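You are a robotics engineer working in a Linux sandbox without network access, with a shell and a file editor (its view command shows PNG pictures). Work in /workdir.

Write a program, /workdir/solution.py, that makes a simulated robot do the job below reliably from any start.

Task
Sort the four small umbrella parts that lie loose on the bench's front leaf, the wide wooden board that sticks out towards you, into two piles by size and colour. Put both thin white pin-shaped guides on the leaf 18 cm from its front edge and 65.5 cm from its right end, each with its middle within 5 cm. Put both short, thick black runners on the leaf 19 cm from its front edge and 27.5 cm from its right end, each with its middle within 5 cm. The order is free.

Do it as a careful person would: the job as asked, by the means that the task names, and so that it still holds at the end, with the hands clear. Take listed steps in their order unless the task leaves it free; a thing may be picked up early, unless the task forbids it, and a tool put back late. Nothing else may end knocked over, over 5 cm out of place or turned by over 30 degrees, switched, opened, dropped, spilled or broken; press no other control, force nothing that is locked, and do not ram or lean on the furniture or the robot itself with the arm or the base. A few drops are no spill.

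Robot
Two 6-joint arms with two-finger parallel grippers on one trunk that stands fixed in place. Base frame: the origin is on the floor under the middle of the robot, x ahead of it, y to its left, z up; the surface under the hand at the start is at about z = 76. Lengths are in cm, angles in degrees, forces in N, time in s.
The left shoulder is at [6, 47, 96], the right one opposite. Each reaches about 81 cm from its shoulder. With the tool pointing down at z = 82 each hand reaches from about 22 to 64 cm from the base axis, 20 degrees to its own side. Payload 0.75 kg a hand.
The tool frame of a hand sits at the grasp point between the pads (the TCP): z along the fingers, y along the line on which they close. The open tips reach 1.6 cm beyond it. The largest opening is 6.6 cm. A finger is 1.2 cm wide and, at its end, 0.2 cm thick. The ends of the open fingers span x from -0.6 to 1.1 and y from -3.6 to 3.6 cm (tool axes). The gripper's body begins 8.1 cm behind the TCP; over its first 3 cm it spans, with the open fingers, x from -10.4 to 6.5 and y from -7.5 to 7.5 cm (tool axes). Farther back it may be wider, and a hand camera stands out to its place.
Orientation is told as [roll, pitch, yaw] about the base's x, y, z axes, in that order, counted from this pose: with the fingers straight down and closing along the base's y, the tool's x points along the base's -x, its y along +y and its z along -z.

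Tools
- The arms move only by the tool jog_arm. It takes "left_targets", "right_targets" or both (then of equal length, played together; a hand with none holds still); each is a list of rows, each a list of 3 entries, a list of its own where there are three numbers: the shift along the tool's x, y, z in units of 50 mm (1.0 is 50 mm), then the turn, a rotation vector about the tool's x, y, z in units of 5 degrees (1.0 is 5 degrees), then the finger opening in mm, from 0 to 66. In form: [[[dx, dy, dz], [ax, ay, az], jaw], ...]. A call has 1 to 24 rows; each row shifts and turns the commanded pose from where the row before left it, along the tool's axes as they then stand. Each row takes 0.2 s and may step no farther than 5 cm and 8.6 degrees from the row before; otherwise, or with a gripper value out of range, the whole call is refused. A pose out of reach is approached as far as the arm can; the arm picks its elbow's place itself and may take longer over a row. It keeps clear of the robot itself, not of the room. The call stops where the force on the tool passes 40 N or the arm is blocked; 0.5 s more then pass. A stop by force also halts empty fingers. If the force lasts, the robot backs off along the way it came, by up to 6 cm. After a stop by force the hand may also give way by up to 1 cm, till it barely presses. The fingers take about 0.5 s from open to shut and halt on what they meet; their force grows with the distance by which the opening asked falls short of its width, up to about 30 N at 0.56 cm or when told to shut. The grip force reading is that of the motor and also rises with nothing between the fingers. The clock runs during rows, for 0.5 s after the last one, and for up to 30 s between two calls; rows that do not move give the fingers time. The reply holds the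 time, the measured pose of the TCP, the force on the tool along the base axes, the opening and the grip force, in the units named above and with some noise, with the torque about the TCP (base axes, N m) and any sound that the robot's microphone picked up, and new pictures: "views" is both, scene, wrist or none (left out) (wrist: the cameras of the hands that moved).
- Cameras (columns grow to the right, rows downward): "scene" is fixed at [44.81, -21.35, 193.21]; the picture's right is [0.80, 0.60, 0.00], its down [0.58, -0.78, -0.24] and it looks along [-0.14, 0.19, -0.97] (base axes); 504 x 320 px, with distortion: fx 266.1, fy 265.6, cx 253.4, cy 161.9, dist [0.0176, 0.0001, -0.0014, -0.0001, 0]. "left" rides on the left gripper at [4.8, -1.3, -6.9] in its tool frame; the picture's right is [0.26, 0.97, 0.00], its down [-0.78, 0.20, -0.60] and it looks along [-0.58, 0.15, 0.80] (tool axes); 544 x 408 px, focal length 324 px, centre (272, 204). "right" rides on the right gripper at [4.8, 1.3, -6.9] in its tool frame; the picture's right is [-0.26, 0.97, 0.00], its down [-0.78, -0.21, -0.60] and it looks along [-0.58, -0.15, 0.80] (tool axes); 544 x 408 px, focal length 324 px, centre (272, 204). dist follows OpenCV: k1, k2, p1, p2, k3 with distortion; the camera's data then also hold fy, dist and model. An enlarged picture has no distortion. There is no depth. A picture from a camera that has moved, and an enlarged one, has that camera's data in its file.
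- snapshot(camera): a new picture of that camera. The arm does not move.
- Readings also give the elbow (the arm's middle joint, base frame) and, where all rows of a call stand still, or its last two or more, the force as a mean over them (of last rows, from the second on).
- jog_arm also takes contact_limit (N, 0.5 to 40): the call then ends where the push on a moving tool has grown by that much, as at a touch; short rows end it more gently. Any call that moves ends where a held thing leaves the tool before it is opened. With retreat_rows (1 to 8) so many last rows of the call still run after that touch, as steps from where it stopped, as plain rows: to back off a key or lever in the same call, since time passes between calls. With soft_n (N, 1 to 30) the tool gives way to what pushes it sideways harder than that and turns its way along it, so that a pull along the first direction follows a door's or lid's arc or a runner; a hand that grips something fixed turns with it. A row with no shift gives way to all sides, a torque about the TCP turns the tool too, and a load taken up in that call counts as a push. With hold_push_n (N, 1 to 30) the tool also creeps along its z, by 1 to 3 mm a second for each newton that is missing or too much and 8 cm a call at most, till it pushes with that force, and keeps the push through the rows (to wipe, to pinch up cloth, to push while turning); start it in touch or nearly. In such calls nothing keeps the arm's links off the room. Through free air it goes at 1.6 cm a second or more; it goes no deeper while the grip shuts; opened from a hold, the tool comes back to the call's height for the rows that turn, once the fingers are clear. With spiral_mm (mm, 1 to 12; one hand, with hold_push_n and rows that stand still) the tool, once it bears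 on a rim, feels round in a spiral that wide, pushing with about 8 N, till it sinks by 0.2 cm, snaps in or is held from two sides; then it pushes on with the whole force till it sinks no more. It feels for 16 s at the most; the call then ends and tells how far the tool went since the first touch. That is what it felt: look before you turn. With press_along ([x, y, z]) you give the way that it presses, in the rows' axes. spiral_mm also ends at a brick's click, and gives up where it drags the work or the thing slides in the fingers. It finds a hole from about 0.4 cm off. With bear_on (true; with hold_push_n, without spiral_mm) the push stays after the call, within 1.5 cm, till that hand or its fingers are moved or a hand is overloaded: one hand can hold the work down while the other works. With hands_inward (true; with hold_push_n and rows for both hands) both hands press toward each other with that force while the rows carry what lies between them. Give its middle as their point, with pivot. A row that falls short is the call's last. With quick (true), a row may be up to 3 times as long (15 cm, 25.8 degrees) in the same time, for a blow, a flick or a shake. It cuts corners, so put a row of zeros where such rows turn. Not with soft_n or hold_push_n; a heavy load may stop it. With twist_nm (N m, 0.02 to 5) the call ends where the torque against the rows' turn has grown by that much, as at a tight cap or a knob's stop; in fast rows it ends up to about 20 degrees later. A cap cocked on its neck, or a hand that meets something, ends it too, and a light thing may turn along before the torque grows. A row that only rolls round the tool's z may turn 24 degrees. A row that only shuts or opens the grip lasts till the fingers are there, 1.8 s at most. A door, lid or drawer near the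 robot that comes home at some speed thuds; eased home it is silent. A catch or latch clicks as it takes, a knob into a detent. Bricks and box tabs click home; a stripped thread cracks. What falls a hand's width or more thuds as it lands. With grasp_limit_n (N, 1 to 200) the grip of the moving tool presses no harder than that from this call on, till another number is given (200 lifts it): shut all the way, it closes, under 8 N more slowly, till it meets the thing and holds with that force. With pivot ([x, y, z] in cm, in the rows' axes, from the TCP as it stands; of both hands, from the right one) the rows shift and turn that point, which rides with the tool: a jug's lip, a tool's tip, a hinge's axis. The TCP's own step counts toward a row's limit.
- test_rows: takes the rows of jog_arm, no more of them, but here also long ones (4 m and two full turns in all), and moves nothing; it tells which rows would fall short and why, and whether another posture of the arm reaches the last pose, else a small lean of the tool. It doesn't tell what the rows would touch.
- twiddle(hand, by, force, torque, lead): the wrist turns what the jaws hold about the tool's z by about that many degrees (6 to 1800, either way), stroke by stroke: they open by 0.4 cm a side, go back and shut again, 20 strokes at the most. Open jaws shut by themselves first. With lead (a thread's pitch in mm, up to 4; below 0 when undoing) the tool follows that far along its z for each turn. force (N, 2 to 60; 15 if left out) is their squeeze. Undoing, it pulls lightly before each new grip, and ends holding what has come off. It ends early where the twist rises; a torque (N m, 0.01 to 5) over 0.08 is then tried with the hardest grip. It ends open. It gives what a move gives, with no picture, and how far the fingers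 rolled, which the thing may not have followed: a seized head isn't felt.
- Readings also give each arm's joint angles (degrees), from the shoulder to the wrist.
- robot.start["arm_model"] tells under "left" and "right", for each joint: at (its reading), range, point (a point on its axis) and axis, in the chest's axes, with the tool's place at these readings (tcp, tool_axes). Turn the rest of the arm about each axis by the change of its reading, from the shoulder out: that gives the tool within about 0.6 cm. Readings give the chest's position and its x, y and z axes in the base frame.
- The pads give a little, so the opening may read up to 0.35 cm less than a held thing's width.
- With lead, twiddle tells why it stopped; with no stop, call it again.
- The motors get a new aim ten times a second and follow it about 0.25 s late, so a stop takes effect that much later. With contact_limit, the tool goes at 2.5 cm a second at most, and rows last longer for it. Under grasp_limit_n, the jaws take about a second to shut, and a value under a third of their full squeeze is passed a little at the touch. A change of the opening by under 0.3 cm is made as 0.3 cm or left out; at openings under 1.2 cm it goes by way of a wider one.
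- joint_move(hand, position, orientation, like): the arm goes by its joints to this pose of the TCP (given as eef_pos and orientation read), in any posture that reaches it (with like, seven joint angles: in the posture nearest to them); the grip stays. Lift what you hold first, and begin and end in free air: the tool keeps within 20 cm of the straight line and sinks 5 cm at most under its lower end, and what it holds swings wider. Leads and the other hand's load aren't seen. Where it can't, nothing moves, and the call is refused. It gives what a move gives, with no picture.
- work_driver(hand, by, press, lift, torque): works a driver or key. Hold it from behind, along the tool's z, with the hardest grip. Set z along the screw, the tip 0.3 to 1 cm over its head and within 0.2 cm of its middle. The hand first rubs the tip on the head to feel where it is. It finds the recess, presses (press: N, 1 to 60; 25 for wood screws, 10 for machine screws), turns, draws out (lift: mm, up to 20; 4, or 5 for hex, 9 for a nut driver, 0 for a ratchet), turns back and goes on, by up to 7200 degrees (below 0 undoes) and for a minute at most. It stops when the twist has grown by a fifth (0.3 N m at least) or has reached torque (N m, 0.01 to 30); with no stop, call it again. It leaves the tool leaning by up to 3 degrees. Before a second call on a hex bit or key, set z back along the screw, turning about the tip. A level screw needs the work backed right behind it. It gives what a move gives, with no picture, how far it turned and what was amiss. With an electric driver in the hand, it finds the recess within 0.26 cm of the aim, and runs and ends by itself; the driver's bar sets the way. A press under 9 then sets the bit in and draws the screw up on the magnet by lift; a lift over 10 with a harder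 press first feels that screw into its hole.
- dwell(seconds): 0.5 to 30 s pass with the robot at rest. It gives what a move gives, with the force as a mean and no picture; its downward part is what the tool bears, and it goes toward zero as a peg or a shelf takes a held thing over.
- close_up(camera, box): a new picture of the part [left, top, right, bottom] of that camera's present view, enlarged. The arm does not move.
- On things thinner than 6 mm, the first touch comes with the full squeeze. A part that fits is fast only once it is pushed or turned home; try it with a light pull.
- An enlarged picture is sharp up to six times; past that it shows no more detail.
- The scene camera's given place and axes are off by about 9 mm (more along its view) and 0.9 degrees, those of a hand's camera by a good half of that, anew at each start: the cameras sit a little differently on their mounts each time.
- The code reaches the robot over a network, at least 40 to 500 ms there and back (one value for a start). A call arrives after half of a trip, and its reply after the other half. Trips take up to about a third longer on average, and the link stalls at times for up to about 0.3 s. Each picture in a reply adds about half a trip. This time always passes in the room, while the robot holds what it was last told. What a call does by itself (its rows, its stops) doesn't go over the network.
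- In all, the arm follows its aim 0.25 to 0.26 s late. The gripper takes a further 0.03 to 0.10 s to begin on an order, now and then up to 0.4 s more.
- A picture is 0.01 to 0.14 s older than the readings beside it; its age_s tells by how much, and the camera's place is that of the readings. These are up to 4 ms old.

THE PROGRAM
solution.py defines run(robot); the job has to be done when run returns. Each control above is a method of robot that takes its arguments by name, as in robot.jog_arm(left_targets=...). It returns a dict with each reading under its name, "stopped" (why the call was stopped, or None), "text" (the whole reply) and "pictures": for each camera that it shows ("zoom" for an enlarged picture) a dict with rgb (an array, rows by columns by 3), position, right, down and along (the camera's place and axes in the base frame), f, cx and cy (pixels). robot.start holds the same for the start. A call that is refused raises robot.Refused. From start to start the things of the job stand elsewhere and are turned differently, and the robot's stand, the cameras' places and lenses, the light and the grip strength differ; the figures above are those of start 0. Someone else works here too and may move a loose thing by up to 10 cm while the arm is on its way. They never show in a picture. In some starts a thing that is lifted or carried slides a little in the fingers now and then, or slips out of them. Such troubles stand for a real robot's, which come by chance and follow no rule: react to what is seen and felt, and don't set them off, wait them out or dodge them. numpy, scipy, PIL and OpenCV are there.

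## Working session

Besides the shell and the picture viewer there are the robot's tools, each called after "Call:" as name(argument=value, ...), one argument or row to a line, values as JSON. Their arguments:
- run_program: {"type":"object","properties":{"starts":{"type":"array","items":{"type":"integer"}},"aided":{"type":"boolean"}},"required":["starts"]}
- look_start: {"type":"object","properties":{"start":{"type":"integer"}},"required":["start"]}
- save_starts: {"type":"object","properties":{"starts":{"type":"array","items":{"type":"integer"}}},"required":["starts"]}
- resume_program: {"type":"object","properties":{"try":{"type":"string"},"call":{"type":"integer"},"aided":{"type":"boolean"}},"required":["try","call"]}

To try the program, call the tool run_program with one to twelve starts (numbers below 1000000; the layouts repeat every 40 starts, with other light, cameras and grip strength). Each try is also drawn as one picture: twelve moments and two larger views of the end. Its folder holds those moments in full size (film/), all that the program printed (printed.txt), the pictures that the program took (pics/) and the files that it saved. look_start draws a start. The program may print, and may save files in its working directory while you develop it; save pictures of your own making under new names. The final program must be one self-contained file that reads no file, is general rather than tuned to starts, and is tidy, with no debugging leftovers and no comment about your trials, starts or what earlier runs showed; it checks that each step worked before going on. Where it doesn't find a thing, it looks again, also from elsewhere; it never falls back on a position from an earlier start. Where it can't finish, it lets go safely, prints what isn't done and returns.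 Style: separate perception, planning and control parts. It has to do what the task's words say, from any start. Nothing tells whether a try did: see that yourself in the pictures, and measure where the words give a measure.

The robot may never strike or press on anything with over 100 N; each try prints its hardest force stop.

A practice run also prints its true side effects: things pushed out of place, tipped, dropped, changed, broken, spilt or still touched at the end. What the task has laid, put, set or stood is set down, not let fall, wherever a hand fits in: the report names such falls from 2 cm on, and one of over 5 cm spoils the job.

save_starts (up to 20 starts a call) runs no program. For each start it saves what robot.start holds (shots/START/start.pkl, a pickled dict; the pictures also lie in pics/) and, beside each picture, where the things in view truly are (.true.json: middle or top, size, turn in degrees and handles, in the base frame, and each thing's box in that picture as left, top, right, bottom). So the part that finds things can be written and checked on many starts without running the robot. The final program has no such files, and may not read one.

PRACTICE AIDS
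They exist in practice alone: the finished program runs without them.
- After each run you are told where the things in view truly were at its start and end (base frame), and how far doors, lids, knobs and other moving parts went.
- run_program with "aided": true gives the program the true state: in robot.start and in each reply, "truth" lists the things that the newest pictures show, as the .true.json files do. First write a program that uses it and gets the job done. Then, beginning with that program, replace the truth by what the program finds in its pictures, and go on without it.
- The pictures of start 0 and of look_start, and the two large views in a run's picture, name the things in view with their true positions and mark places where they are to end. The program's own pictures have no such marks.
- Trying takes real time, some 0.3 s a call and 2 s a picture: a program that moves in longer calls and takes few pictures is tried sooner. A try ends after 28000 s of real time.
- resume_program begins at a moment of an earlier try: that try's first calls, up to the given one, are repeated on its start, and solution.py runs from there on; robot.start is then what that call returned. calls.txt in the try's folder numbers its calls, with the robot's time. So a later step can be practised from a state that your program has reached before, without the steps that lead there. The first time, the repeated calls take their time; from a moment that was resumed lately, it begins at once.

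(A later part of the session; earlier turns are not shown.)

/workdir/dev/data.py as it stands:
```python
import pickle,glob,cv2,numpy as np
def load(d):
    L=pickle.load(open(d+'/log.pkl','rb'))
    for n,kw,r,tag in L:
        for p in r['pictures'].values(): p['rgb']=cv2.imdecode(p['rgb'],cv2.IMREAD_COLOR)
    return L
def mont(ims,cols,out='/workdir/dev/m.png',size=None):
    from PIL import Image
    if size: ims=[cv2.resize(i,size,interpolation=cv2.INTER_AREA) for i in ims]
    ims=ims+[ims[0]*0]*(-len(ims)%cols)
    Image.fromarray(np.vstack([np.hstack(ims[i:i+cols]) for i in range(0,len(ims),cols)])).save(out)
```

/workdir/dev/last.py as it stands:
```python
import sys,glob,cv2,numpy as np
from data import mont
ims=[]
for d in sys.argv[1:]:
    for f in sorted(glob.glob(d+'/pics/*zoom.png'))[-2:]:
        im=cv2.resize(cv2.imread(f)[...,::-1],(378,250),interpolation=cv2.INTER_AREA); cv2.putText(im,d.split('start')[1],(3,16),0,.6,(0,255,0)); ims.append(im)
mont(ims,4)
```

Call:
run_program(
  starts=[322,176,215,294,2003,2008,2011,2019,2024,2030,2035,2037],
)

```text
start 322: the program ran to its end; ended at 180 s after 77 calls; force stops 0; side effects: none; picture: runs/034_start322/film.png
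truly, at the start (base frame, cm): white spring guide middle [43.2, 6.3, 76.4], turned -125.0 degrees; bench front leaf top [40.0, 18.0, 76.0], turned -90.0 degrees; black runner middle [49.3, -5.6, 77.6], turned -125.0 degrees; white spring guide middle [35.5, 3.9, 76.4], turned -105.0 degrees; black runner middle [41.2, -3.4, 77.6], turned 125.0 degrees; umbrella shaft middle [61.1, -10.0, 77.8], turned -78.0 degrees; umbrella shaft middle [58.9, -6.5, 76.7], turned -80.0 degrees; umbrella shaft middle [61.4, -10.0, 76.7], turned -81.0 degrees; umbrella shaft middle [62.9, -11.2, 77.9], turned -80.0 degrees; umbrella shaft middle [64.7, -10.0, 78.7], turned -81.0 degrees; umbrella shaft middle [63.8, -13.7, 76.7], turned -80.0 degrees; umbrella shaft middle [64.3, -10.8, 77.5], turned -80.0 degrees; umbrella shaft middle [66.7, -10.2, 79.1], turned -80.0 degrees; umbrella shaft middle [66.4, -15.1, 77.9], turned -81.0 degrees; umbrella shaft middle [65.4, -11.4, 76.7], turned -80.0 degrees; umbrella shaft middle [67.2, -11.7, 77.8], turned -81.0 degrees
truly, at the end (base frame, cm): white spring guide middle [45.1, 22.6, 76.4], turned -35.0 degrees; bench front leaf top [40.0, 18.0, 76.0], turned -90.0 degrees; black runner middle [45.0, -18.7, 77.6], turned -124.0 degrees; white spring guide middle [42.7, 20.1, 76.4], turned -31.0 degrees; black runner middle [47.2, -14.8, 77.6], turned 143.0 degrees; spring coil middle [63.5, -51.7, 77.0], slid to -0.0 (shut 0.0, open -5.5); spring coil middle [63.9, -50.2, 77.5], slid to -0.0 (shut 0.0, open -5.5); spring coil middle [63.9, -61.8, 77.5], slid to -0.0 (shut 0.0, open -5.5); spring coil middle [63.4, -63.2, 77.0], slid to -0.0 (shut 0.0, open -5.5); spring coil middle [67.0, -49.9, 78.9], slid to 0.0 (shut 0.0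, open -5.5); spring coil middle [67.0, -61.5, 78.8], slid to 0.0 (shut 0.0, open -5.5)
truly, parts that move: spring coil slides from 0 (shut) to -55 (open) mm: -0 at the start, -0 to -0 on the way, 0 at the end
Done: a guide is 1.5 cm from its place.
Done: a guide is 2.0 cm from its place.
Done: a runner is 1.8 cm from its place.
Done: a runner is 2.9 cm from its place.

start 176: the program ran to its end; ended at 182 s after 73 calls; force stops 0; side effects: none; picture: runs/034_start176/film.png
truly, at the start (base frame, cm): white spring guide middle [44.8, 4.9, 76.4], turned 68.0 degrees; bench front leaf top [40.0, 13.0, 76.0], turned -90.0 degrees; black runner middle [48.0, -8.9, 77.6], turned 95.0 degrees; white spring guide middle [35.9, 5.8, 76.4], turned -89.0 degrees; black runner middle [41.8, -9.5, 77.6], turned 168.0 degrees; umbrella shaft middle [61.1, -15.0, 77.8], turned -78.0 degrees; umbrella shaft middle [58.9, -11.5, 76.7], turned -80.0 degrees; umbrella shaft middle [62.9, -16.2, 77.9], turned -80.0 degrees; umbrella shaft middle [61.4, -15.0, 76.7], turned -81.0 degrees; umbrella shaft middle [63.8, -18.7, 76.7], turned -80.0 degrees; umbrella shaft middle [64.7, -15.0, 78.7], turned -81.0 degrees; umbrella shaft middle [64.3, -15.8, 77.5], turned -80.0 degrees; umbrella shaft middle [66.4, -20.1, 77.9], turned -81.0 degrees; umbrella shaft middle [66.7, -15.2, 79.1], turned -80.0 degrees; umbrella shaft middle [65.4, -16.4, 76.7], turned -80.0 degrees; umbrella shaft middle [67.2, -16.7, 77.8], turned -81.0 degrees
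truly, at the end (base frame, cm): white spring guide middle [45.3, 16.9, 76.4], turned 113.0 degrees; bench front leaf top [40.0, 13.0, 76.0], turned -90.0 degrees; black runner middle [43.3, -20.3, 77.6], turned 17.0 degrees; white spring guide middle [42.8, 15.0, 76.4], turned -75.0 degrees; black runner middle [46.0, -23.8, 77.6], turned 168.0 degrees; spring coil middle [63.5, -56.7, 77.0], slid to -0.0 (shut 0.0, open -5.5); spring coil middle [63.9, -55.2, 77.5], slid to -0.0 (shut 0.0, open -5.5); spring coil middle [63.9, -66.8, 77.5], slid to -0.0 (shut 0.0, open -5.5); spring coil middle [63.4, -68.2, 77.0], slid to -0.0 (shut 0.0, open -5.5); spring coil middle [67.0, -54.9, 78.9], slid to 0.0 (shut 0.0, open -5.5)
truly, parts that move: spring coil slides from 0 (shut) to -55 (open) mm: -0 at the start, -0 to -0 on the way, 0 at the end
Done: a guide is 1.6 cm from its place.
Done: a guide is 1.7 cm from its place.
Done: a runner is 1.6 cm from its place.
Done: a runner is 2.9 cm from its place.

start 215: the program ran to its end; ended at 177 s after 76 calls; force stops 0; side effects: none; picture: runs/034_start215/film.png
truly, at the start (base frame, cm): white spring guide middle [42.6, 9.7, 76.4], turned 152.0 degrees; bench front leaf top [35.0, 18.0, 76.0], turned -90.0 degrees; black runner middle [44.4, -1.5, 77.6], turned -13.0 degrees; white spring guide middle [25.2, 8.0, 76.4], turned -54.0 degrees; black runner middle [36.5, -4.1, 77.6], turned -22.0 degrees; umbrella shaft middle [56.1, -10.0, 77.8], turned -78.0 degrees; umbrella shaft middle [57.9, -11.2, 77.9], turned -80.0 degrees; umbrella shaft middle [56.4, -10.0, 76.7], turned -81.0 degrees; umbrella shaft middle [58.8, -13.7, 76.7], turned -80.0 degrees; umbrella shaft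 middle [53.9, -6.5, 76.7], turned -80.0 degrees; umbrella shaft middle [59.7, -10.0, 78.7], turned -81.0 degrees; umbrella shaft middle [59.3, -10.8, 77.5], turned -80.0 degrees; umbrella shaft middle [61.4, -15.1, 77.9], turned -81.0 degrees; umbrella shaft middle [61.7, -10.2, 79.1], turned -80.0 degrees; umbrella shaft middle [60.4, -11.4, 76.7], turned -80.0 degrees; umbrella shaft middle [62.5, -15.2, 76.7], turned -80.0 degrees
truly, at the end (base frame, cm): white spring guide middle [40.2, 22.7, 76.4], turned 153.0 degrees; bench front leaf top [35.0, 18.0, 76.0], turned -90.0 degrees; black runner middle [39.5, -15.2, 77.6], turned 62.0 degrees; white spring guide middle [37.8, 19.9, 76.4], turned -39.0 degrees; black runner middle [41.4, -18.4, 77.6], turned -21.0 degrees; spring coil middle [58.5, -51.7, 77.0], slid to -0.0 (shut 0.0, open -5.5); spring coil middle [58.9, -61.8, 77.5], slid to -0.0 (shut 0.0, open -5.5); spring coil middle [58.9, -50.2, 77.5], slid to -0.0 (shut 0.0, open -5.5); spring coil middle [58.4, -63.2, 77.0], slid to -0.0 (shut 0.0, open -5.5); spring coil middle [62.0, -61.5, 78.8], slid to 0.0 (shut 0.0, open -5.5); spring coil middle [62.0, -49.9, 78.9], slid to 0.0 (shut 0.0, open -5.5); spring coil middle [63.2, -50.2, 78.9], slid to 0.0 (shut 0.0, open -5.5); spring coil middle [58.5, -73.5, 77.5], slid to -0.0 (shut 0.0, open -5.5); spring coil middle [63.6, -61.7, 79.1], slid to 0.0 (shut 0.0, open -5.5); spring coil middle [58.0, -74.9, 77.0], slid to -0.0 (shut 0.0, open -5.5); spring coil middle [65.1, -51.7, 78.8], slid to 0.0 (shut 0.0, open -5.5)
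truly, parts that move: spring coil slides from 0 (shut) to -55 (open) mm: -0 at the start, -0 to -0 on the way, 0 at the end
Done: a guide is 2.5 cm from its place.
Done: a guide is 1.1 cm from its place.
Done: a runner is 2.0 cm from its place.
Done: a runner is 1.6 cm from its place.

start 294: the program ran to its end; ended at 180 s after 76 calls; force stops 0; side effects: none; picture: runs/034_start294/film.png
truly, at the start (base frame, cm): white spring guide middle [42.4, 7.2, 76.4], turned 4.0 degrees; black runner middle [45.0, -6.8, 77.6], turned -133.0 degrees; white spring guide middle [30.3, 6.4, 76.4], turned -63.0 degrees; black runner middle [32.8, -9.2, 77.6], turned -144.0 degrees; umbrella shaft middle [53.9, -6.5, 76.7], turned -80.0 degrees; umbrella shaft middle [56.1, -10.0, 77.8], turned -78.0 degrees; umbrella shaft middle [56.4, -10.0, 76.7], turned -81.0 degrees; umbrella shaft middle [59.7, -10.0, 78.7], turned -81.0 degrees; umbrella shaft middle [57.9, -11.2, 77.9], turned -80.0 degrees; umbrella shaft middle [59.3, -10.8, 77.5], turned -80.0 degrees; umbrella shaft middle [61.7, -10.2, 79.1], turned -80.0 degrees; umbrella shaft middle [66.0, -4.8, 77.7], turned -82.0 degrees; umbrella shaft middle [65.1, -7.9, 78.9], turned -81.0 degrees; umbrella shaft middle [60.4, -11.4, 76.7], turned -80.0 degrees; umbrella shaft middle [65.0, -7.5, 77.7], turned -81.0 degrees; umbrella shaft middle [58.8, -13.7, 76.7], turned -80.0 degrees
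truly, at the end (base frame, cm): white spring guide middle [41.0, 21.4, 76.4], turned -57.0 degrees; bench front leaf top [35.0, 18.0, 76.0], turned -90.0 degrees; black runner middle [39.1, -15.2, 77.6], turned 169.0 degrees; white spring guide middle [37.9, 19.5, 76.4], turned -63.0 degrees; black runner middle [41.8, -18.6, 77.6], turned -144.0 degrees; spring coil middle [58.5, -51.7, 77.0], slid to -0.0 (shut 0.0, open -5.5); spring coil middle [58.9, -61.8, 77.5], slid to -0.0 (shut 0.0, open -5.5); spring coil middle [58.9, -50.2, 77.5], slid to -0.0 (shut 0.0, open -5.5); spring coil middle [58.4, -63.2, 77.0], slid to -0.0 (shut 0.0, open -5.5); spring coil middle [62.0, -61.5, 78.8], slid to 0.0 (shut 0.0, open -5.5); spring coil middle [62.0, -49.9, 78.9], slid to 0.0 (shut 0.0, open -5.5); spring coil middle [63.2, -50.2, 78.9], slid to 0.0 (shut 0.0, open -5.5); spring coil middle [58.5, -73.5, 77.5], slid to -0.0 (shut 0.0, open -5.5); spring coil middle [63.6, -61.7, 79.1], slid to 0.0 (shut 0.0, open -5.5); spring coil middle [58.0, -74.9, 77.0], slid to -0.0 (shut 0.0, open -5.5); spring coil middle [65.1, -51.7, 78.8], slid to 0.0 (shut 0.0, open -5.5)
truly, parts that move: spring coil slides from 0 (shut) to -55 (open) mm: -0 at the start, -0 to -0 on the way, 0 at the end
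Done: a guide is 1.7 cm from its place.
Done: a guide is 2.0 cm from its place.
Done: a runner is 1.8 cm from its place.
Done: a runner is 2.5 cm from its place.

start 2003: the program ran to its end; ended at 193 s after 75 calls; force stops 0; side effects: none; picture: runs/034_start2003/film.png
truly, at the start (base frame, cm): white spring guide middle [40.4, 5.6, 76.4], turned 64.0 degrees; bench front leaf top [35.0, 18.0, 76.0], turned -90.0 degrees; black runner middle [36.9, -1.1, 77.6], turned 78.0 degrees; white spring guide middle [32.8, 6.1, 76.4], turned 134.0 degrees; black runner middle [26.5, -2.3, 77.6], turned -88.0 degrees; umbrella shaft middle [53.9, -6.5, 76.7], turned -80.0 degrees; umbrella shaft middle [56.1, -10.0, 77.8], turned -78.0 degrees; umbrella shaft middle [58.0, -11.2, 77.9], turned -80.0 degrees; umbrella shaft middle [56.4, -10.0, 76.7], turned -81.0 degrees; umbrella shaft middle [59.7, -10.0, 78.7], turned -81.0 degrees; umbrella shaft middle [59.3, -10.8, 77.5], turned -80.0 degrees; umbrella shaft middle [58.8, -13.7, 76.7], turned -80.0 degrees; umbrella shaft middle [61.7, -10.2, 79.1], turned -80.0 degrees; umbrella shaft middle [61.4, -15.1, 77.9], turned -81.0 degrees; umbrella shaft middle [60.4, -11.3, 76.7], turned -80.0 degrees; umbrella shaft middle [66.0, -4.7, 77.7], turned -82.0 degrees
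truly, at the end (base frame, cm): white spring guide middle [40.0, 22.6, 76.4], turned 123.0 degrees; bench front leaf top [35.0, 18.0, 76.0], turned -90.0 degrees; black runner middle [41.0, -18.1, 77.6], turned 79.0 degrees; white spring guide middle [37.3, 20.8, 76.4], turned 134.0 degrees; black runner middle [40.5, -13.5, 77.6], turned -42.0 degrees; spring coil middle [58.5, -51.7, 77.0], slid to -0.0 (shut 0.0, open -5.5); spring coil middle [58.9, -61.8, 77.5], slid to -0.0 (shut 0.0, open -5.5); spring coil middle [58.9, -50.2, 77.5], slid to -0.0 (shut 0.0, open -5.5); spring coil middle [58.5, -63.2, 77.0], slid to -0.0 (shut 0.0, open -5.5); spring coil middle [62.0, -61.5, 78.8], slid to 0.0 (shut 0.0, open -5.5); spring coil middle [62.0, -49.9, 78.9], slid to 0.0 (shut 0.0, open -5.5); spring coil middle [58.6, -73.5, 77.5], slid to -0.0 (shut 0.0, open -5.5); spring coil middle [63.2, -50.1, 78.9], slid to 0.0 (shut 0.0, open -5.5); spring coil middle [63.6, -61.7, 79.1], slid to 0.0 (shut 0.0, open -5.5); spring coil middle [58.0, -74.9, 77.0], slid to -0.0 (shut 0.0, open -5.5); spring coil middle [65.1, -51.7, 78.8], slid to 0.0 (shut 0.0, open -5.5)
truly, parts that move: spring coil slides from 0 (shut) to -55 (open) mm: -0 at the start, -0 to -0 on the way, 0 at the end
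Done: a guide is 2.1 cm from its place.
Done: a guide is 1.2 cm from its place.
Done: a runner is 1.5 cm from its place.
Done: a runner is 3.3 cm from its place.

start 2008: the program ran to its end; ended at 170 s after 74 calls; force stops 0; side effects: none; picture: runs/034_start2008/film.png
truly, at the start (base frame, cm): white spring guide middle [39.2, 7.1, 76.4], turned -3.0 degrees; bench front leaf top [35.0, 18.0, 76.0], turned -90.0 degrees; black runner middle [43.6, 0.2, 77.6], turned -10.0 degrees; white spring guide middle [32.3, 9.1, 76.4], turned 97.0 degrees; black runner middle [39.1, -3.3, 77.6], turned -37.0 degrees; umbrella shaft middle [53.9, -6.5, 76.7], turned -80.0 degrees; umbrella shaft middle [56.1, -10.0, 77.8], turned -78.0 degrees; umbrella shaft middle [56.4, -10.0, 76.7], turned -81.0 degrees; umbrella shaft middle [57.9, -11.2, 77.9], turned -80.0 degrees; umbrella shaft middle [59.7, -10.0, 78.7], turned -81.0 degrees; umbrella shaft middle [58.8, -13.7, 76.7], turned -80.0 degrees; umbrella shaft middle [59.3, -10.8, 77.5], turned -80.0 degrees; umbrella shaft middle [61.4, -15.1, 77.9], turned -81.0 degrees; umbrella shaft middle [61.7, -10.2, 79.1], turned -80.0 degrees; umbrella shaft middle [60.4, -11.4, 76.7], turned -80.0 degrees; umbrella shaft middle [62.2, -11.7, 77.8], turned -81.0 degrees
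truly, at the end (base frame, cm): white spring guide middle [37.7, 19.7, 76.4], turned -48.0 degrees; bench front leaf top [35.0, 18.0, 76.0], turned -90.0 degrees; black runner middle [40.5, -15.9, 77.6], turned 18.0 degrees; white spring guide middle [40.5, 21.1, 76.4], turned 127.0 degrees; black runner middle [40.0, -19.3, 77.6], turned -38.0 degrees; spring coil middle [58.5, -51.7, 77.0], slid to -0.0 (shut 0.0, open -5.5); spring coil middle [58.9, -61.8, 77.5], slid to -0.0 (shut 0.0, open -5.5); spring coil middle [58.9, -50.2, 77.5], slid to -0.0 (shut 0.0, open -5.5); spring coil middle [58.4, -63.2, 77.0], slid to -0.0 (shut 0.0, open -5.5); spring coil middle [62.0, -61.5, 78.8], slid to 0.0 (shut 0.0, open -5.5); spring coil middle [62.0, -49.9, 78.9], slid to 0.0 (shut 0.0, open -5.5); spring coil middle [63.2, -50.2, 78.9], slid to 0.0 (shut 0.0, open -5.5); spring coil middle [58.5, -73.5, 77.5], slid to -0.0 (shut 0.0, open -5.5); spring coil middle [63.6, -61.7, 79.1], slid to 0.0 (shut 0.0, open -5.5); spring coil middle [58.0, -74.9, 77.0], slid to -0.0 (shut 0.0, open -5.5); spring coil middle [65.1, -51.7, 78.8], slid to 0.0 (shut 0.0, open -5.5)
truly, parts that move: spring coil slides from 0 (shut) to -55 (open) mm: -0 at the start, -0 to -0 on the way, 0 at the end
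Done: a guide is 1.4 cm from its place.
Done: a guide is 1.8 cm from its place.
Done: a runner is 2.1 cm from its place.
Done: a runner is 1.4 cm from its place.

start 2011: the program ran to its end; ended at 175 s after 74 calls; force stops 0; side effects: none; picture: runs/034_start2011/film.png
truly, at the start (base frame, cm): white spring guide middle [39.1, 7.1, 76.4], turned -128.0 degrees; bench front leaf top [35.0, 18.0, 76.0], turned -90.0 degrees; black runner middle [42.6, -2.1, 77.6], turned -89.0 degrees; white spring guide middle [26.9, 8.1, 76.4], turned -94.0 degrees; black runner middle [38.9, -5.9, 77.6], turned -53.0 degrees; umbrella shaft middle [56.1, -10.0, 77.8], turned -78.0 degrees; umbrella shaft middle [57.9, -11.2, 77.9], turned -80.0 degrees; umbrella shaft middle [53.9, -6.5, 76.7], turned -80.0 degrees; umbrella shaft middle [56.4, -10.0, 76.7], turned -81.0 degrees; umbrella shaft middle [59.7, -10.0, 78.7], turned -81.0 degrees; umbrella shaft middle [58.8, -13.7, 76.7], turned -80.0 degrees; umbrella shaft middle [59.3, -10.8, 77.5], turned -80.0 degrees; umbrella shaft middle [61.4, -15.1, 77.9], turned -81.0 degrees; umbrella shaft middle [61.7, -10.2, 79.1], turned -80.0 degrees; umbrella shaft middle [60.4, -11.4, 76.7], turned -80.0 degrees; umbrella shaft middle [62.2, -11.7, 77.8], turned -81.0 degrees
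truly, at the end (base frame, cm): white spring guide middle [40.8, 21.0, 76.4], turned -54.0 degrees; bench front leaf top [35.0, 18.0, 76.0], turned -90.0 degrees; black runner middle [40.7, -15.4, 77.6], turned -32.0 degrees; white spring guide middle [38.0, 19.2, 76.4], turned -50.0 degrees; black runner middle [40.9, -19.2, 77.6], turned -52.0 degrees; spring coil middle [58.5, -51.7, 77.0], slid to -0.0 (shut 0.0, open -5.5); spring coil middle [58.9, -61.8, 77.5], slid to -0.0 (shut 0.0, open -5.5); spring coil middle [58.9, -50.2, 77.5], slid to -0.0 (shut 0.0, open -5.5); spring coil middle [58.4, -63.2, 77.0], slid to -0.0 (shut 0.0, open -5.5); spring coil middle [62.0, -61.5, 78.8], slid to 0.0 (shut 0.0, open -5.5); spring coil middle [62.0, -49.9, 78.9], slid to 0.0 (shut 0.0, open -5.5); spring coil middle [63.2, -50.2, 78.9], slid to 0.0 (shut 0.0, open -5.5); spring coil middle [58.5, -73.5, 77.5], slid to -0.0 (shut 0.0, open -5.5); spring coil middle [63.6, -61.7, 79.1], slid to 0.0 (shut 0.0, open -5.5); spring coil middle [58.0, -74.9, 77.0], slid to -0.0 (shut 0.0, open -5.5); spring coil middle [65.1, -51.7, 78.8], slid to 0.0 (shut 0.0, open -5.5)
truly, parts that move: spring coil slides from 0 (shut) to -55 (open) mm: -0 at the start, -0 to -0 on the way, 0 at the end
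Done: a guide is 1.9 cm from its place.
Done: a guide is 1.7 cm from its place.
Done: a runner is 1.8 cm from its place.
Done: a runner is 2.2 cm from its place.

start 2019: the program ran to its end; ended at 175 s after 76 calls; force stops 0; side effects: none; picture: runs/034_start2019/film.png
truly, at the start (base frame, cm): white spring guide middle [47.1, 3.8, 76.4], turned -70.0 degrees; bench front leaf top [40.0, 13.0, 76.0], turned -90.0 degrees; black runner middle [50.4, -7.3, 77.6], turned -6.0 degrees; white spring guide middle [33.3, 4.6, 76.4], turned -43.0 degrees; black runner middle [42.6, -10.0, 77.6], turned 56.0 degrees; umbrella shaft middle [58.9, -11.5, 76.7], turned -80.0 degrees; umbrella shaft middle [61.1, -15.0, 77.8], turned -78.0 degrees; umbrella shaft middle [62.9, -16.2, 77.9], turned -80.0 degrees; umbrella shaft middle [61.4, -15.0, 76.7], turned -81.0 degrees; umbrella shaft middle [63.8, -18.7, 76.7], turned -80.0 degrees; umbrella shaft middle [64.7, -15.0, 78.7], turned -81.0 degrees; umbrella shaft middle [64.3, -15.8, 77.5], turned -80.0 degrees; umbrella shaft middle [66.4, -20.1, 77.9], turned -81.0 degrees; umbrella shaft middle [66.7, -15.2, 79.1], turned -80.0 degrees; umbrella shaft middle [65.4, -16.4, 76.7], turned -80.0 degrees; umbrella shaft middle [68.4, -17.7, 78.5], turned -82.0 degrees
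truly, at the end (base frame, cm): white spring guide middle [45.3, 16.5, 76.4], turned -56.0 degrees; bench front leaf top [40.0, 13.0, 76.0], turned -90.0 degrees; black runner middle [45.3, -21.1, 77.6], turned 57.0 degrees; white spring guide middle [43.2, 14.3, 76.4], turned -43.0 degrees; black runner middle [45.9, -24.5, 77.6], turned 56.0 degrees; spring coil middle [63.5, -56.7, 77.0], slid to -0.0 (shut 0.0, open -5.5); spring coil middle [63.9, -55.2, 77.5], slid to -0.0 (shut 0.0, open -5.5); spring coil middle [63.9, -66.8, 77.5], slid to -0.0 (shut 0.0, open -5.5); spring coil middle [63.4, -68.2, 77.0], slid to -0.0 (shut 0.0, open -5.5); spring coil middle [67.0, -54.9, 78.9], slid to 0.0 (shut 0.0, open -5.5); spring coil middle [68.2, -55.2, 78.9], slid to 0.0 (shut 0.0, open -5.5)
truly, parts that move: spring coil slides from 0 (shut) to -55 (open) mm: -0 at the start, -0 to -0 on the way, 0 at the end
Done: a guide is 1.9 cm from its place.
Done: a guide is 1.2 cm from its place.
Done: a runner is 1.4 cm from its place.
Done: a runner is 2.2 cm from its place.

start 2024: the program ran to its end; ended at 188 s after 79 calls; force stops 0; side effects: none; picture: runs/034_start2024/film.png
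truly, at the start (base frame, cm): white spring guide middle [45.0, 6.7, 76.4], turned 108.0 degrees; bench front leaf top [35.0, 18.0, 76.0], turned -90.0 degrees; black runner middle [40.9, 1.0, 77.6], turned -87.0 degrees; white spring guide middle [28.0, 8.1, 76.4], turned -120.0 degrees; black runner middle [33.0, 1.3, 77.6], turned 106.0 degrees; umbrella shaft middle [56.1, -10.0, 77.8], turned -78.0 degrees; umbrella shaft middle [53.9, -6.5, 76.7], turned -80.0 degrees; umbrella shaft middle [57.9, -11.2, 77.9], turned -80.0 degrees; umbrella shaft middle [56.4, -10.0, 76.7], turned -81.0 degrees; umbrella shaft middle [59.7, -10.0, 78.7], turned -81.0 degrees; umbrella shaft middle [58.8, -13.7, 76.7], turned -80.0 degrees; umbrella shaft middle [59.3, -10.8, 77.5], turned -80.0 degrees; umbrella shaft middle [61.7, -10.2, 79.1], turned -80.0 degrees; umbrella shaft middle [61.4, -15.1, 77.9], turned -81.0 degrees; umbrella shaft middle [60.4, -11.4, 76.7], turned -80.0 degrees; umbrella shaft middle [62.2, -11.7, 77.8], turned -81.0 degrees
truly, at the end (base frame, cm): white spring guide middle [40.2, 21.8, 76.4], turned 123.0 degrees; bench front leaf top [35.0, 18.0, 76.0], turned -90.0 degrees; black runner middle [39.7, -18.7, 77.6], turned -86.0 degrees; white spring guide middle [37.6, 19.9, 76.4], turned -61.0 degrees; black runner middle [39.6, -15.1, 77.6], turned 121.0 degrees; spring coil middle [58.5, -51.7, 77.0], slid to -0.0 (shut 0.0, open -5.5); spring coil middle [58.9, -61.8, 77.5], slid to -0.0 (shut 0.0, open -5.5); spring coil middle [58.9, -50.2, 77.5], slid to -0.0 (shut 0.0, open -5.5); spring coil middle [58.4, -63.2, 77.0], slid to -0.0 (shut 0.0, open -5.5); spring coil middle [62.0, -61.5, 78.8], slid to 0.0 (shut 0.0, open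 -5.5); spring coil middle [62.0, -49.9, 78.9], slid to 0.0 (shut 0.0, open -5.5); spring coil middle [58.5, -73.5, 77.5], slid to -0.0 (shut 0.0, open -5.5); spring coil middle [63.2, -50.2, 78.9], slid to 0.0 (shut 0.0, open -5.5); spring coil middle [63.6, -61.7, 79.1], slid to 0.0 (shut 0.0, open -5.5); spring coil middle [58.0, -74.9, 77.0], slid to -0.0 (shut 0.0, open -5.5); spring coil middle [65.1, -51.7, 78.8], slid to 0.0 (shut 0.0, open -5.5)
truly, parts that move: spring coil slides from 0 (shut) to -55 (open) mm: -0 at the start, -0 to -0 on the way, 0 at the end
Done: a guide is 1.9 cm from its place.
Done: a guide is 1.4 cm from its place.
Done: a runner is 2.0 cm from its place.
Done: a runner is 1.6 cm from its place.

start 2030: the program ran to its end; ended at 182 s after 73 calls; force stops 0; side effects: none; picture: runs/034_start2030/film.png
truly, at the start (base frame, cm): white spring guide middle [53.5, 65.0, 76.4], turned 158.0 degrees; bench front leaf top [40.3, 65.8, 76.0], turned -45.0 degrees; black runner middle [59.5, 55.1, 77.6], turned 6.0 degrees; white spring guide middle [48.4, 60.3, 76.4], turned 128.0 degrees; black runner middle [50.8, 44.3, 77.6], turned -7.0 degrees
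truly, at the end (base frame, cm): white spring guide middle [42.1, 68.2, 76.4], turned -158.0 degrees; bench front leaf top [40.3, 65.8, 76.0], turned -45.0 degrees; black runner middle [69.7, 42.3, 77.6], turned -8.0 degrees; black runner middle [66.5, 45.0, 77.6], turned -21.0 degrees
Done: a guide is 1.6 cm from its place.
Done: a guide is 1.7 cm from its place.
Done: a runner is 2.7 cm from its place.
Done: a runner is 1.7 cm from its place.

start 2035: the program ran to its end; ended at 190 s after 77 calls; force stops 0; side effects: none; picture: runs/034_start2035/film.png
truly, at the start (base frame, cm): white spring guide middle [47.4, 0.7, 76.4], turned -82.0 degrees; bench front leaf top [40.0, 13.0, 76.0], turned -90.0 degrees; black runner middle [42.8, -8.0, 77.6], turned -29.0 degrees; white spring guide middle [28.2, 0.7, 76.4], turned -107.0 degrees; black runner middle [32.1, -7.5, 77.6], turned 179.0 degrees; umbrella shaft middle [61.1, -15.0, 77.8], turned -78.0 degrees; umbrella shaft middle [58.9, -11.5, 76.7], turned -80.0 degrees; umbrella shaft middle [61.4, -15.0, 76.7], turned -81.0 degrees; umbrella shaft middle [62.9, -16.2, 77.9], turned -80.0 degrees; umbrella shaft middle [64.7, -15.0, 78.7], turned -81.0 degrees; umbrella shaft middle [63.8, -18.7, 76.7], turned -80.0 degrees; umbrella shaft middle [64.3, -15.8, 77.5], turned -80.0 degrees; umbrella shaft middle [66.4, -20.1, 77.9], turned -81.0 degrees; umbrella shaft middle [66.7, -15.2, 79.1], turned -80.0 degrees; umbrella shaft middle [65.4, -16.4, 76.7], turned -80.0 degrees; umbrella shaft middle [67.2, -16.7, 77.8], turned -81.0 degrees
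truly, at the end (base frame, cm): white spring guide middle [45.4, 16.2, 76.4], turned -52.0 degrees; bench front leaf top [40.0, 13.0, 76.0], turned -90.0 degrees; black runner middle [45.7, -24.4, 77.6], turned -28.0 degrees; white spring guide middle [42.9, 14.0, 76.4], turned -47.0 degrees; black runner middle [45.1, -20.5, 77.6], turned -136.0 degrees; spring coil middle [63.5, -56.7, 77.0], slid to -0.0 (shut 0.0, open -5.5); spring coil middle [63.9, -55.2, 77.5], slid to -0.0 (shut 0.0, open -5.5); spring coil middle [63.9, -66.8, 77.5], slid to -0.0 (shut 0.0, open -5.5); spring coil middle [63.4, -68.2, 77.0], slid to -0.0 (shut 0.0, open -5.5); spring coil middle [67.0, -54.9, 78.9], slid to 0.0 (shut 0.0, open -5.5)
truly, parts that move: spring coil slides from 0 (shut) to -55 (open) mm: -0 at the start, -0 to -0 on the way, 0 at the end
Done: a guide is 1.6 cm from its place.
Done: a guide is 1.9 cm from its place.
Done: a runner is 1.9 cm from its place.
Done: a runner is 2.2 cm from its place.

start 2037: the program ran to its end; ended at 181 s after 75 calls; force stops 0; side effects: none; picture: runs/034_start2037/film.png
truly, at the start (base frame, cm): white spring guide middle [35.8, 6.2, 76.4], turned 83.0 degrees; bench front leaf top [35.0, 18.0, 76.0], turned -90.0 degrees; black runner middle [42.4, -0.5, 77.6], turned 112.0 degrees; white spring guide middle [30.6, 4.3, 76.4], turned -100.0 degrees; black runner middle [30.5, -3.1, 77.6], turned 133.0 degrees; umbrella shaft middle [56.1, -10.0, 77.8], turned -78.0 degrees; umbrella shaft middle [53.9, -6.5, 76.7], turned -80.0 degrees; umbrella shaft middle [56.4, -10.0, 76.7], turned -81.0 degrees; umbrella shaft middle [58.0, -11.2, 77.9], turned -80.0 degrees; umbrella shaft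 middle [59.7, -10.0, 78.7], turned -81.0 degrees; umbrella shaft middle [58.8, -13.7, 76.7], turned -80.0 degrees; umbrella shaft middle [59.3, -10.8, 77.5], turned -80.0 degrees; umbrella shaft middle [61.7, -10.2, 79.1], turned -80.0 degrees; umbrella shaft middle [61.4, -15.1, 77.9], turned -81.0 degrees; umbrella shaft middle [60.4, -11.3, 76.7], turned -80.0 degrees; umbrella shaft middle [62.2, -11.6, 77.8], turned -81.0 degrees
truly, at the end (base frame, cm): white spring guide middle [40.9, 21.2, 76.4], turned 128.0 degrees; bench front leaf top [35.0, 18.0, 76.0], turned -90.0 degrees; black runner middle [39.7, -19.2, 77.6], turned 113.0 degrees; white spring guide middle [38.0, 19.0, 76.4], turned -40.0 degrees; black runner middle [41.6, -15.6, 77.6], turned 133.0 degrees; spring coil middle [58.5, -51.7, 77.0], slid to -0.0 (shut 0.0, open -5.5); spring coil middle [58.9, -61.8, 77.5], slid to -0.0 (shut 0.0, open -5.5); spring coil middle [58.9, -50.2, 77.5], slid to -0.0 (shut 0.0, open -5.5); spring coil middle [58.5, -63.2, 77.0], slid to -0.0 (shut 0.0, open -5.5); spring coil middle [62.0, -61.5, 78.8], slid to 0.0 (shut 0.0, open -5.5); spring coil middle [62.0, -49.9, 78.9], slid to 0.0 (shut 0.0, open -5.5); spring coil middle [63.2, -50.1, 78.9], slid to 0.0 (shut 0.0, open -5.5); spring coil middle [58.6, -73.5, 77.5], slid to -0.0 (shut 0.0, open -5.5); spring coil middle [63.6, -61.7, 79.1], slid to 0.0 (shut 0.0, open -5.5); spring coil middle [58.0, -74.9, 77.0], slid to -0.0 (shut 0.0, open -5.5); spring coil middle [65.1, -51.7, 78.8], slid to 0.0 (shut 0.0, open -5.5)
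truly, parts that move: spring coil slides from 0 (shut) to -55 (open) mm: -0 at the start, -0 to -0 on the way, 0 at the end
Done: a guide is 2.0 cm from its place.
Done: a guide is 1.7 cm from its place.
Done: a runner is 1.9 cm from its place.
Done: a runner is 2.2 cm from its place.
```

```bash
cd /workdir/dev; python last.py ../runs/034_start2030 ../runs/034_start2003 ../runs/034_start322 ../runs/034_start2035
```

```text
(no output)
```

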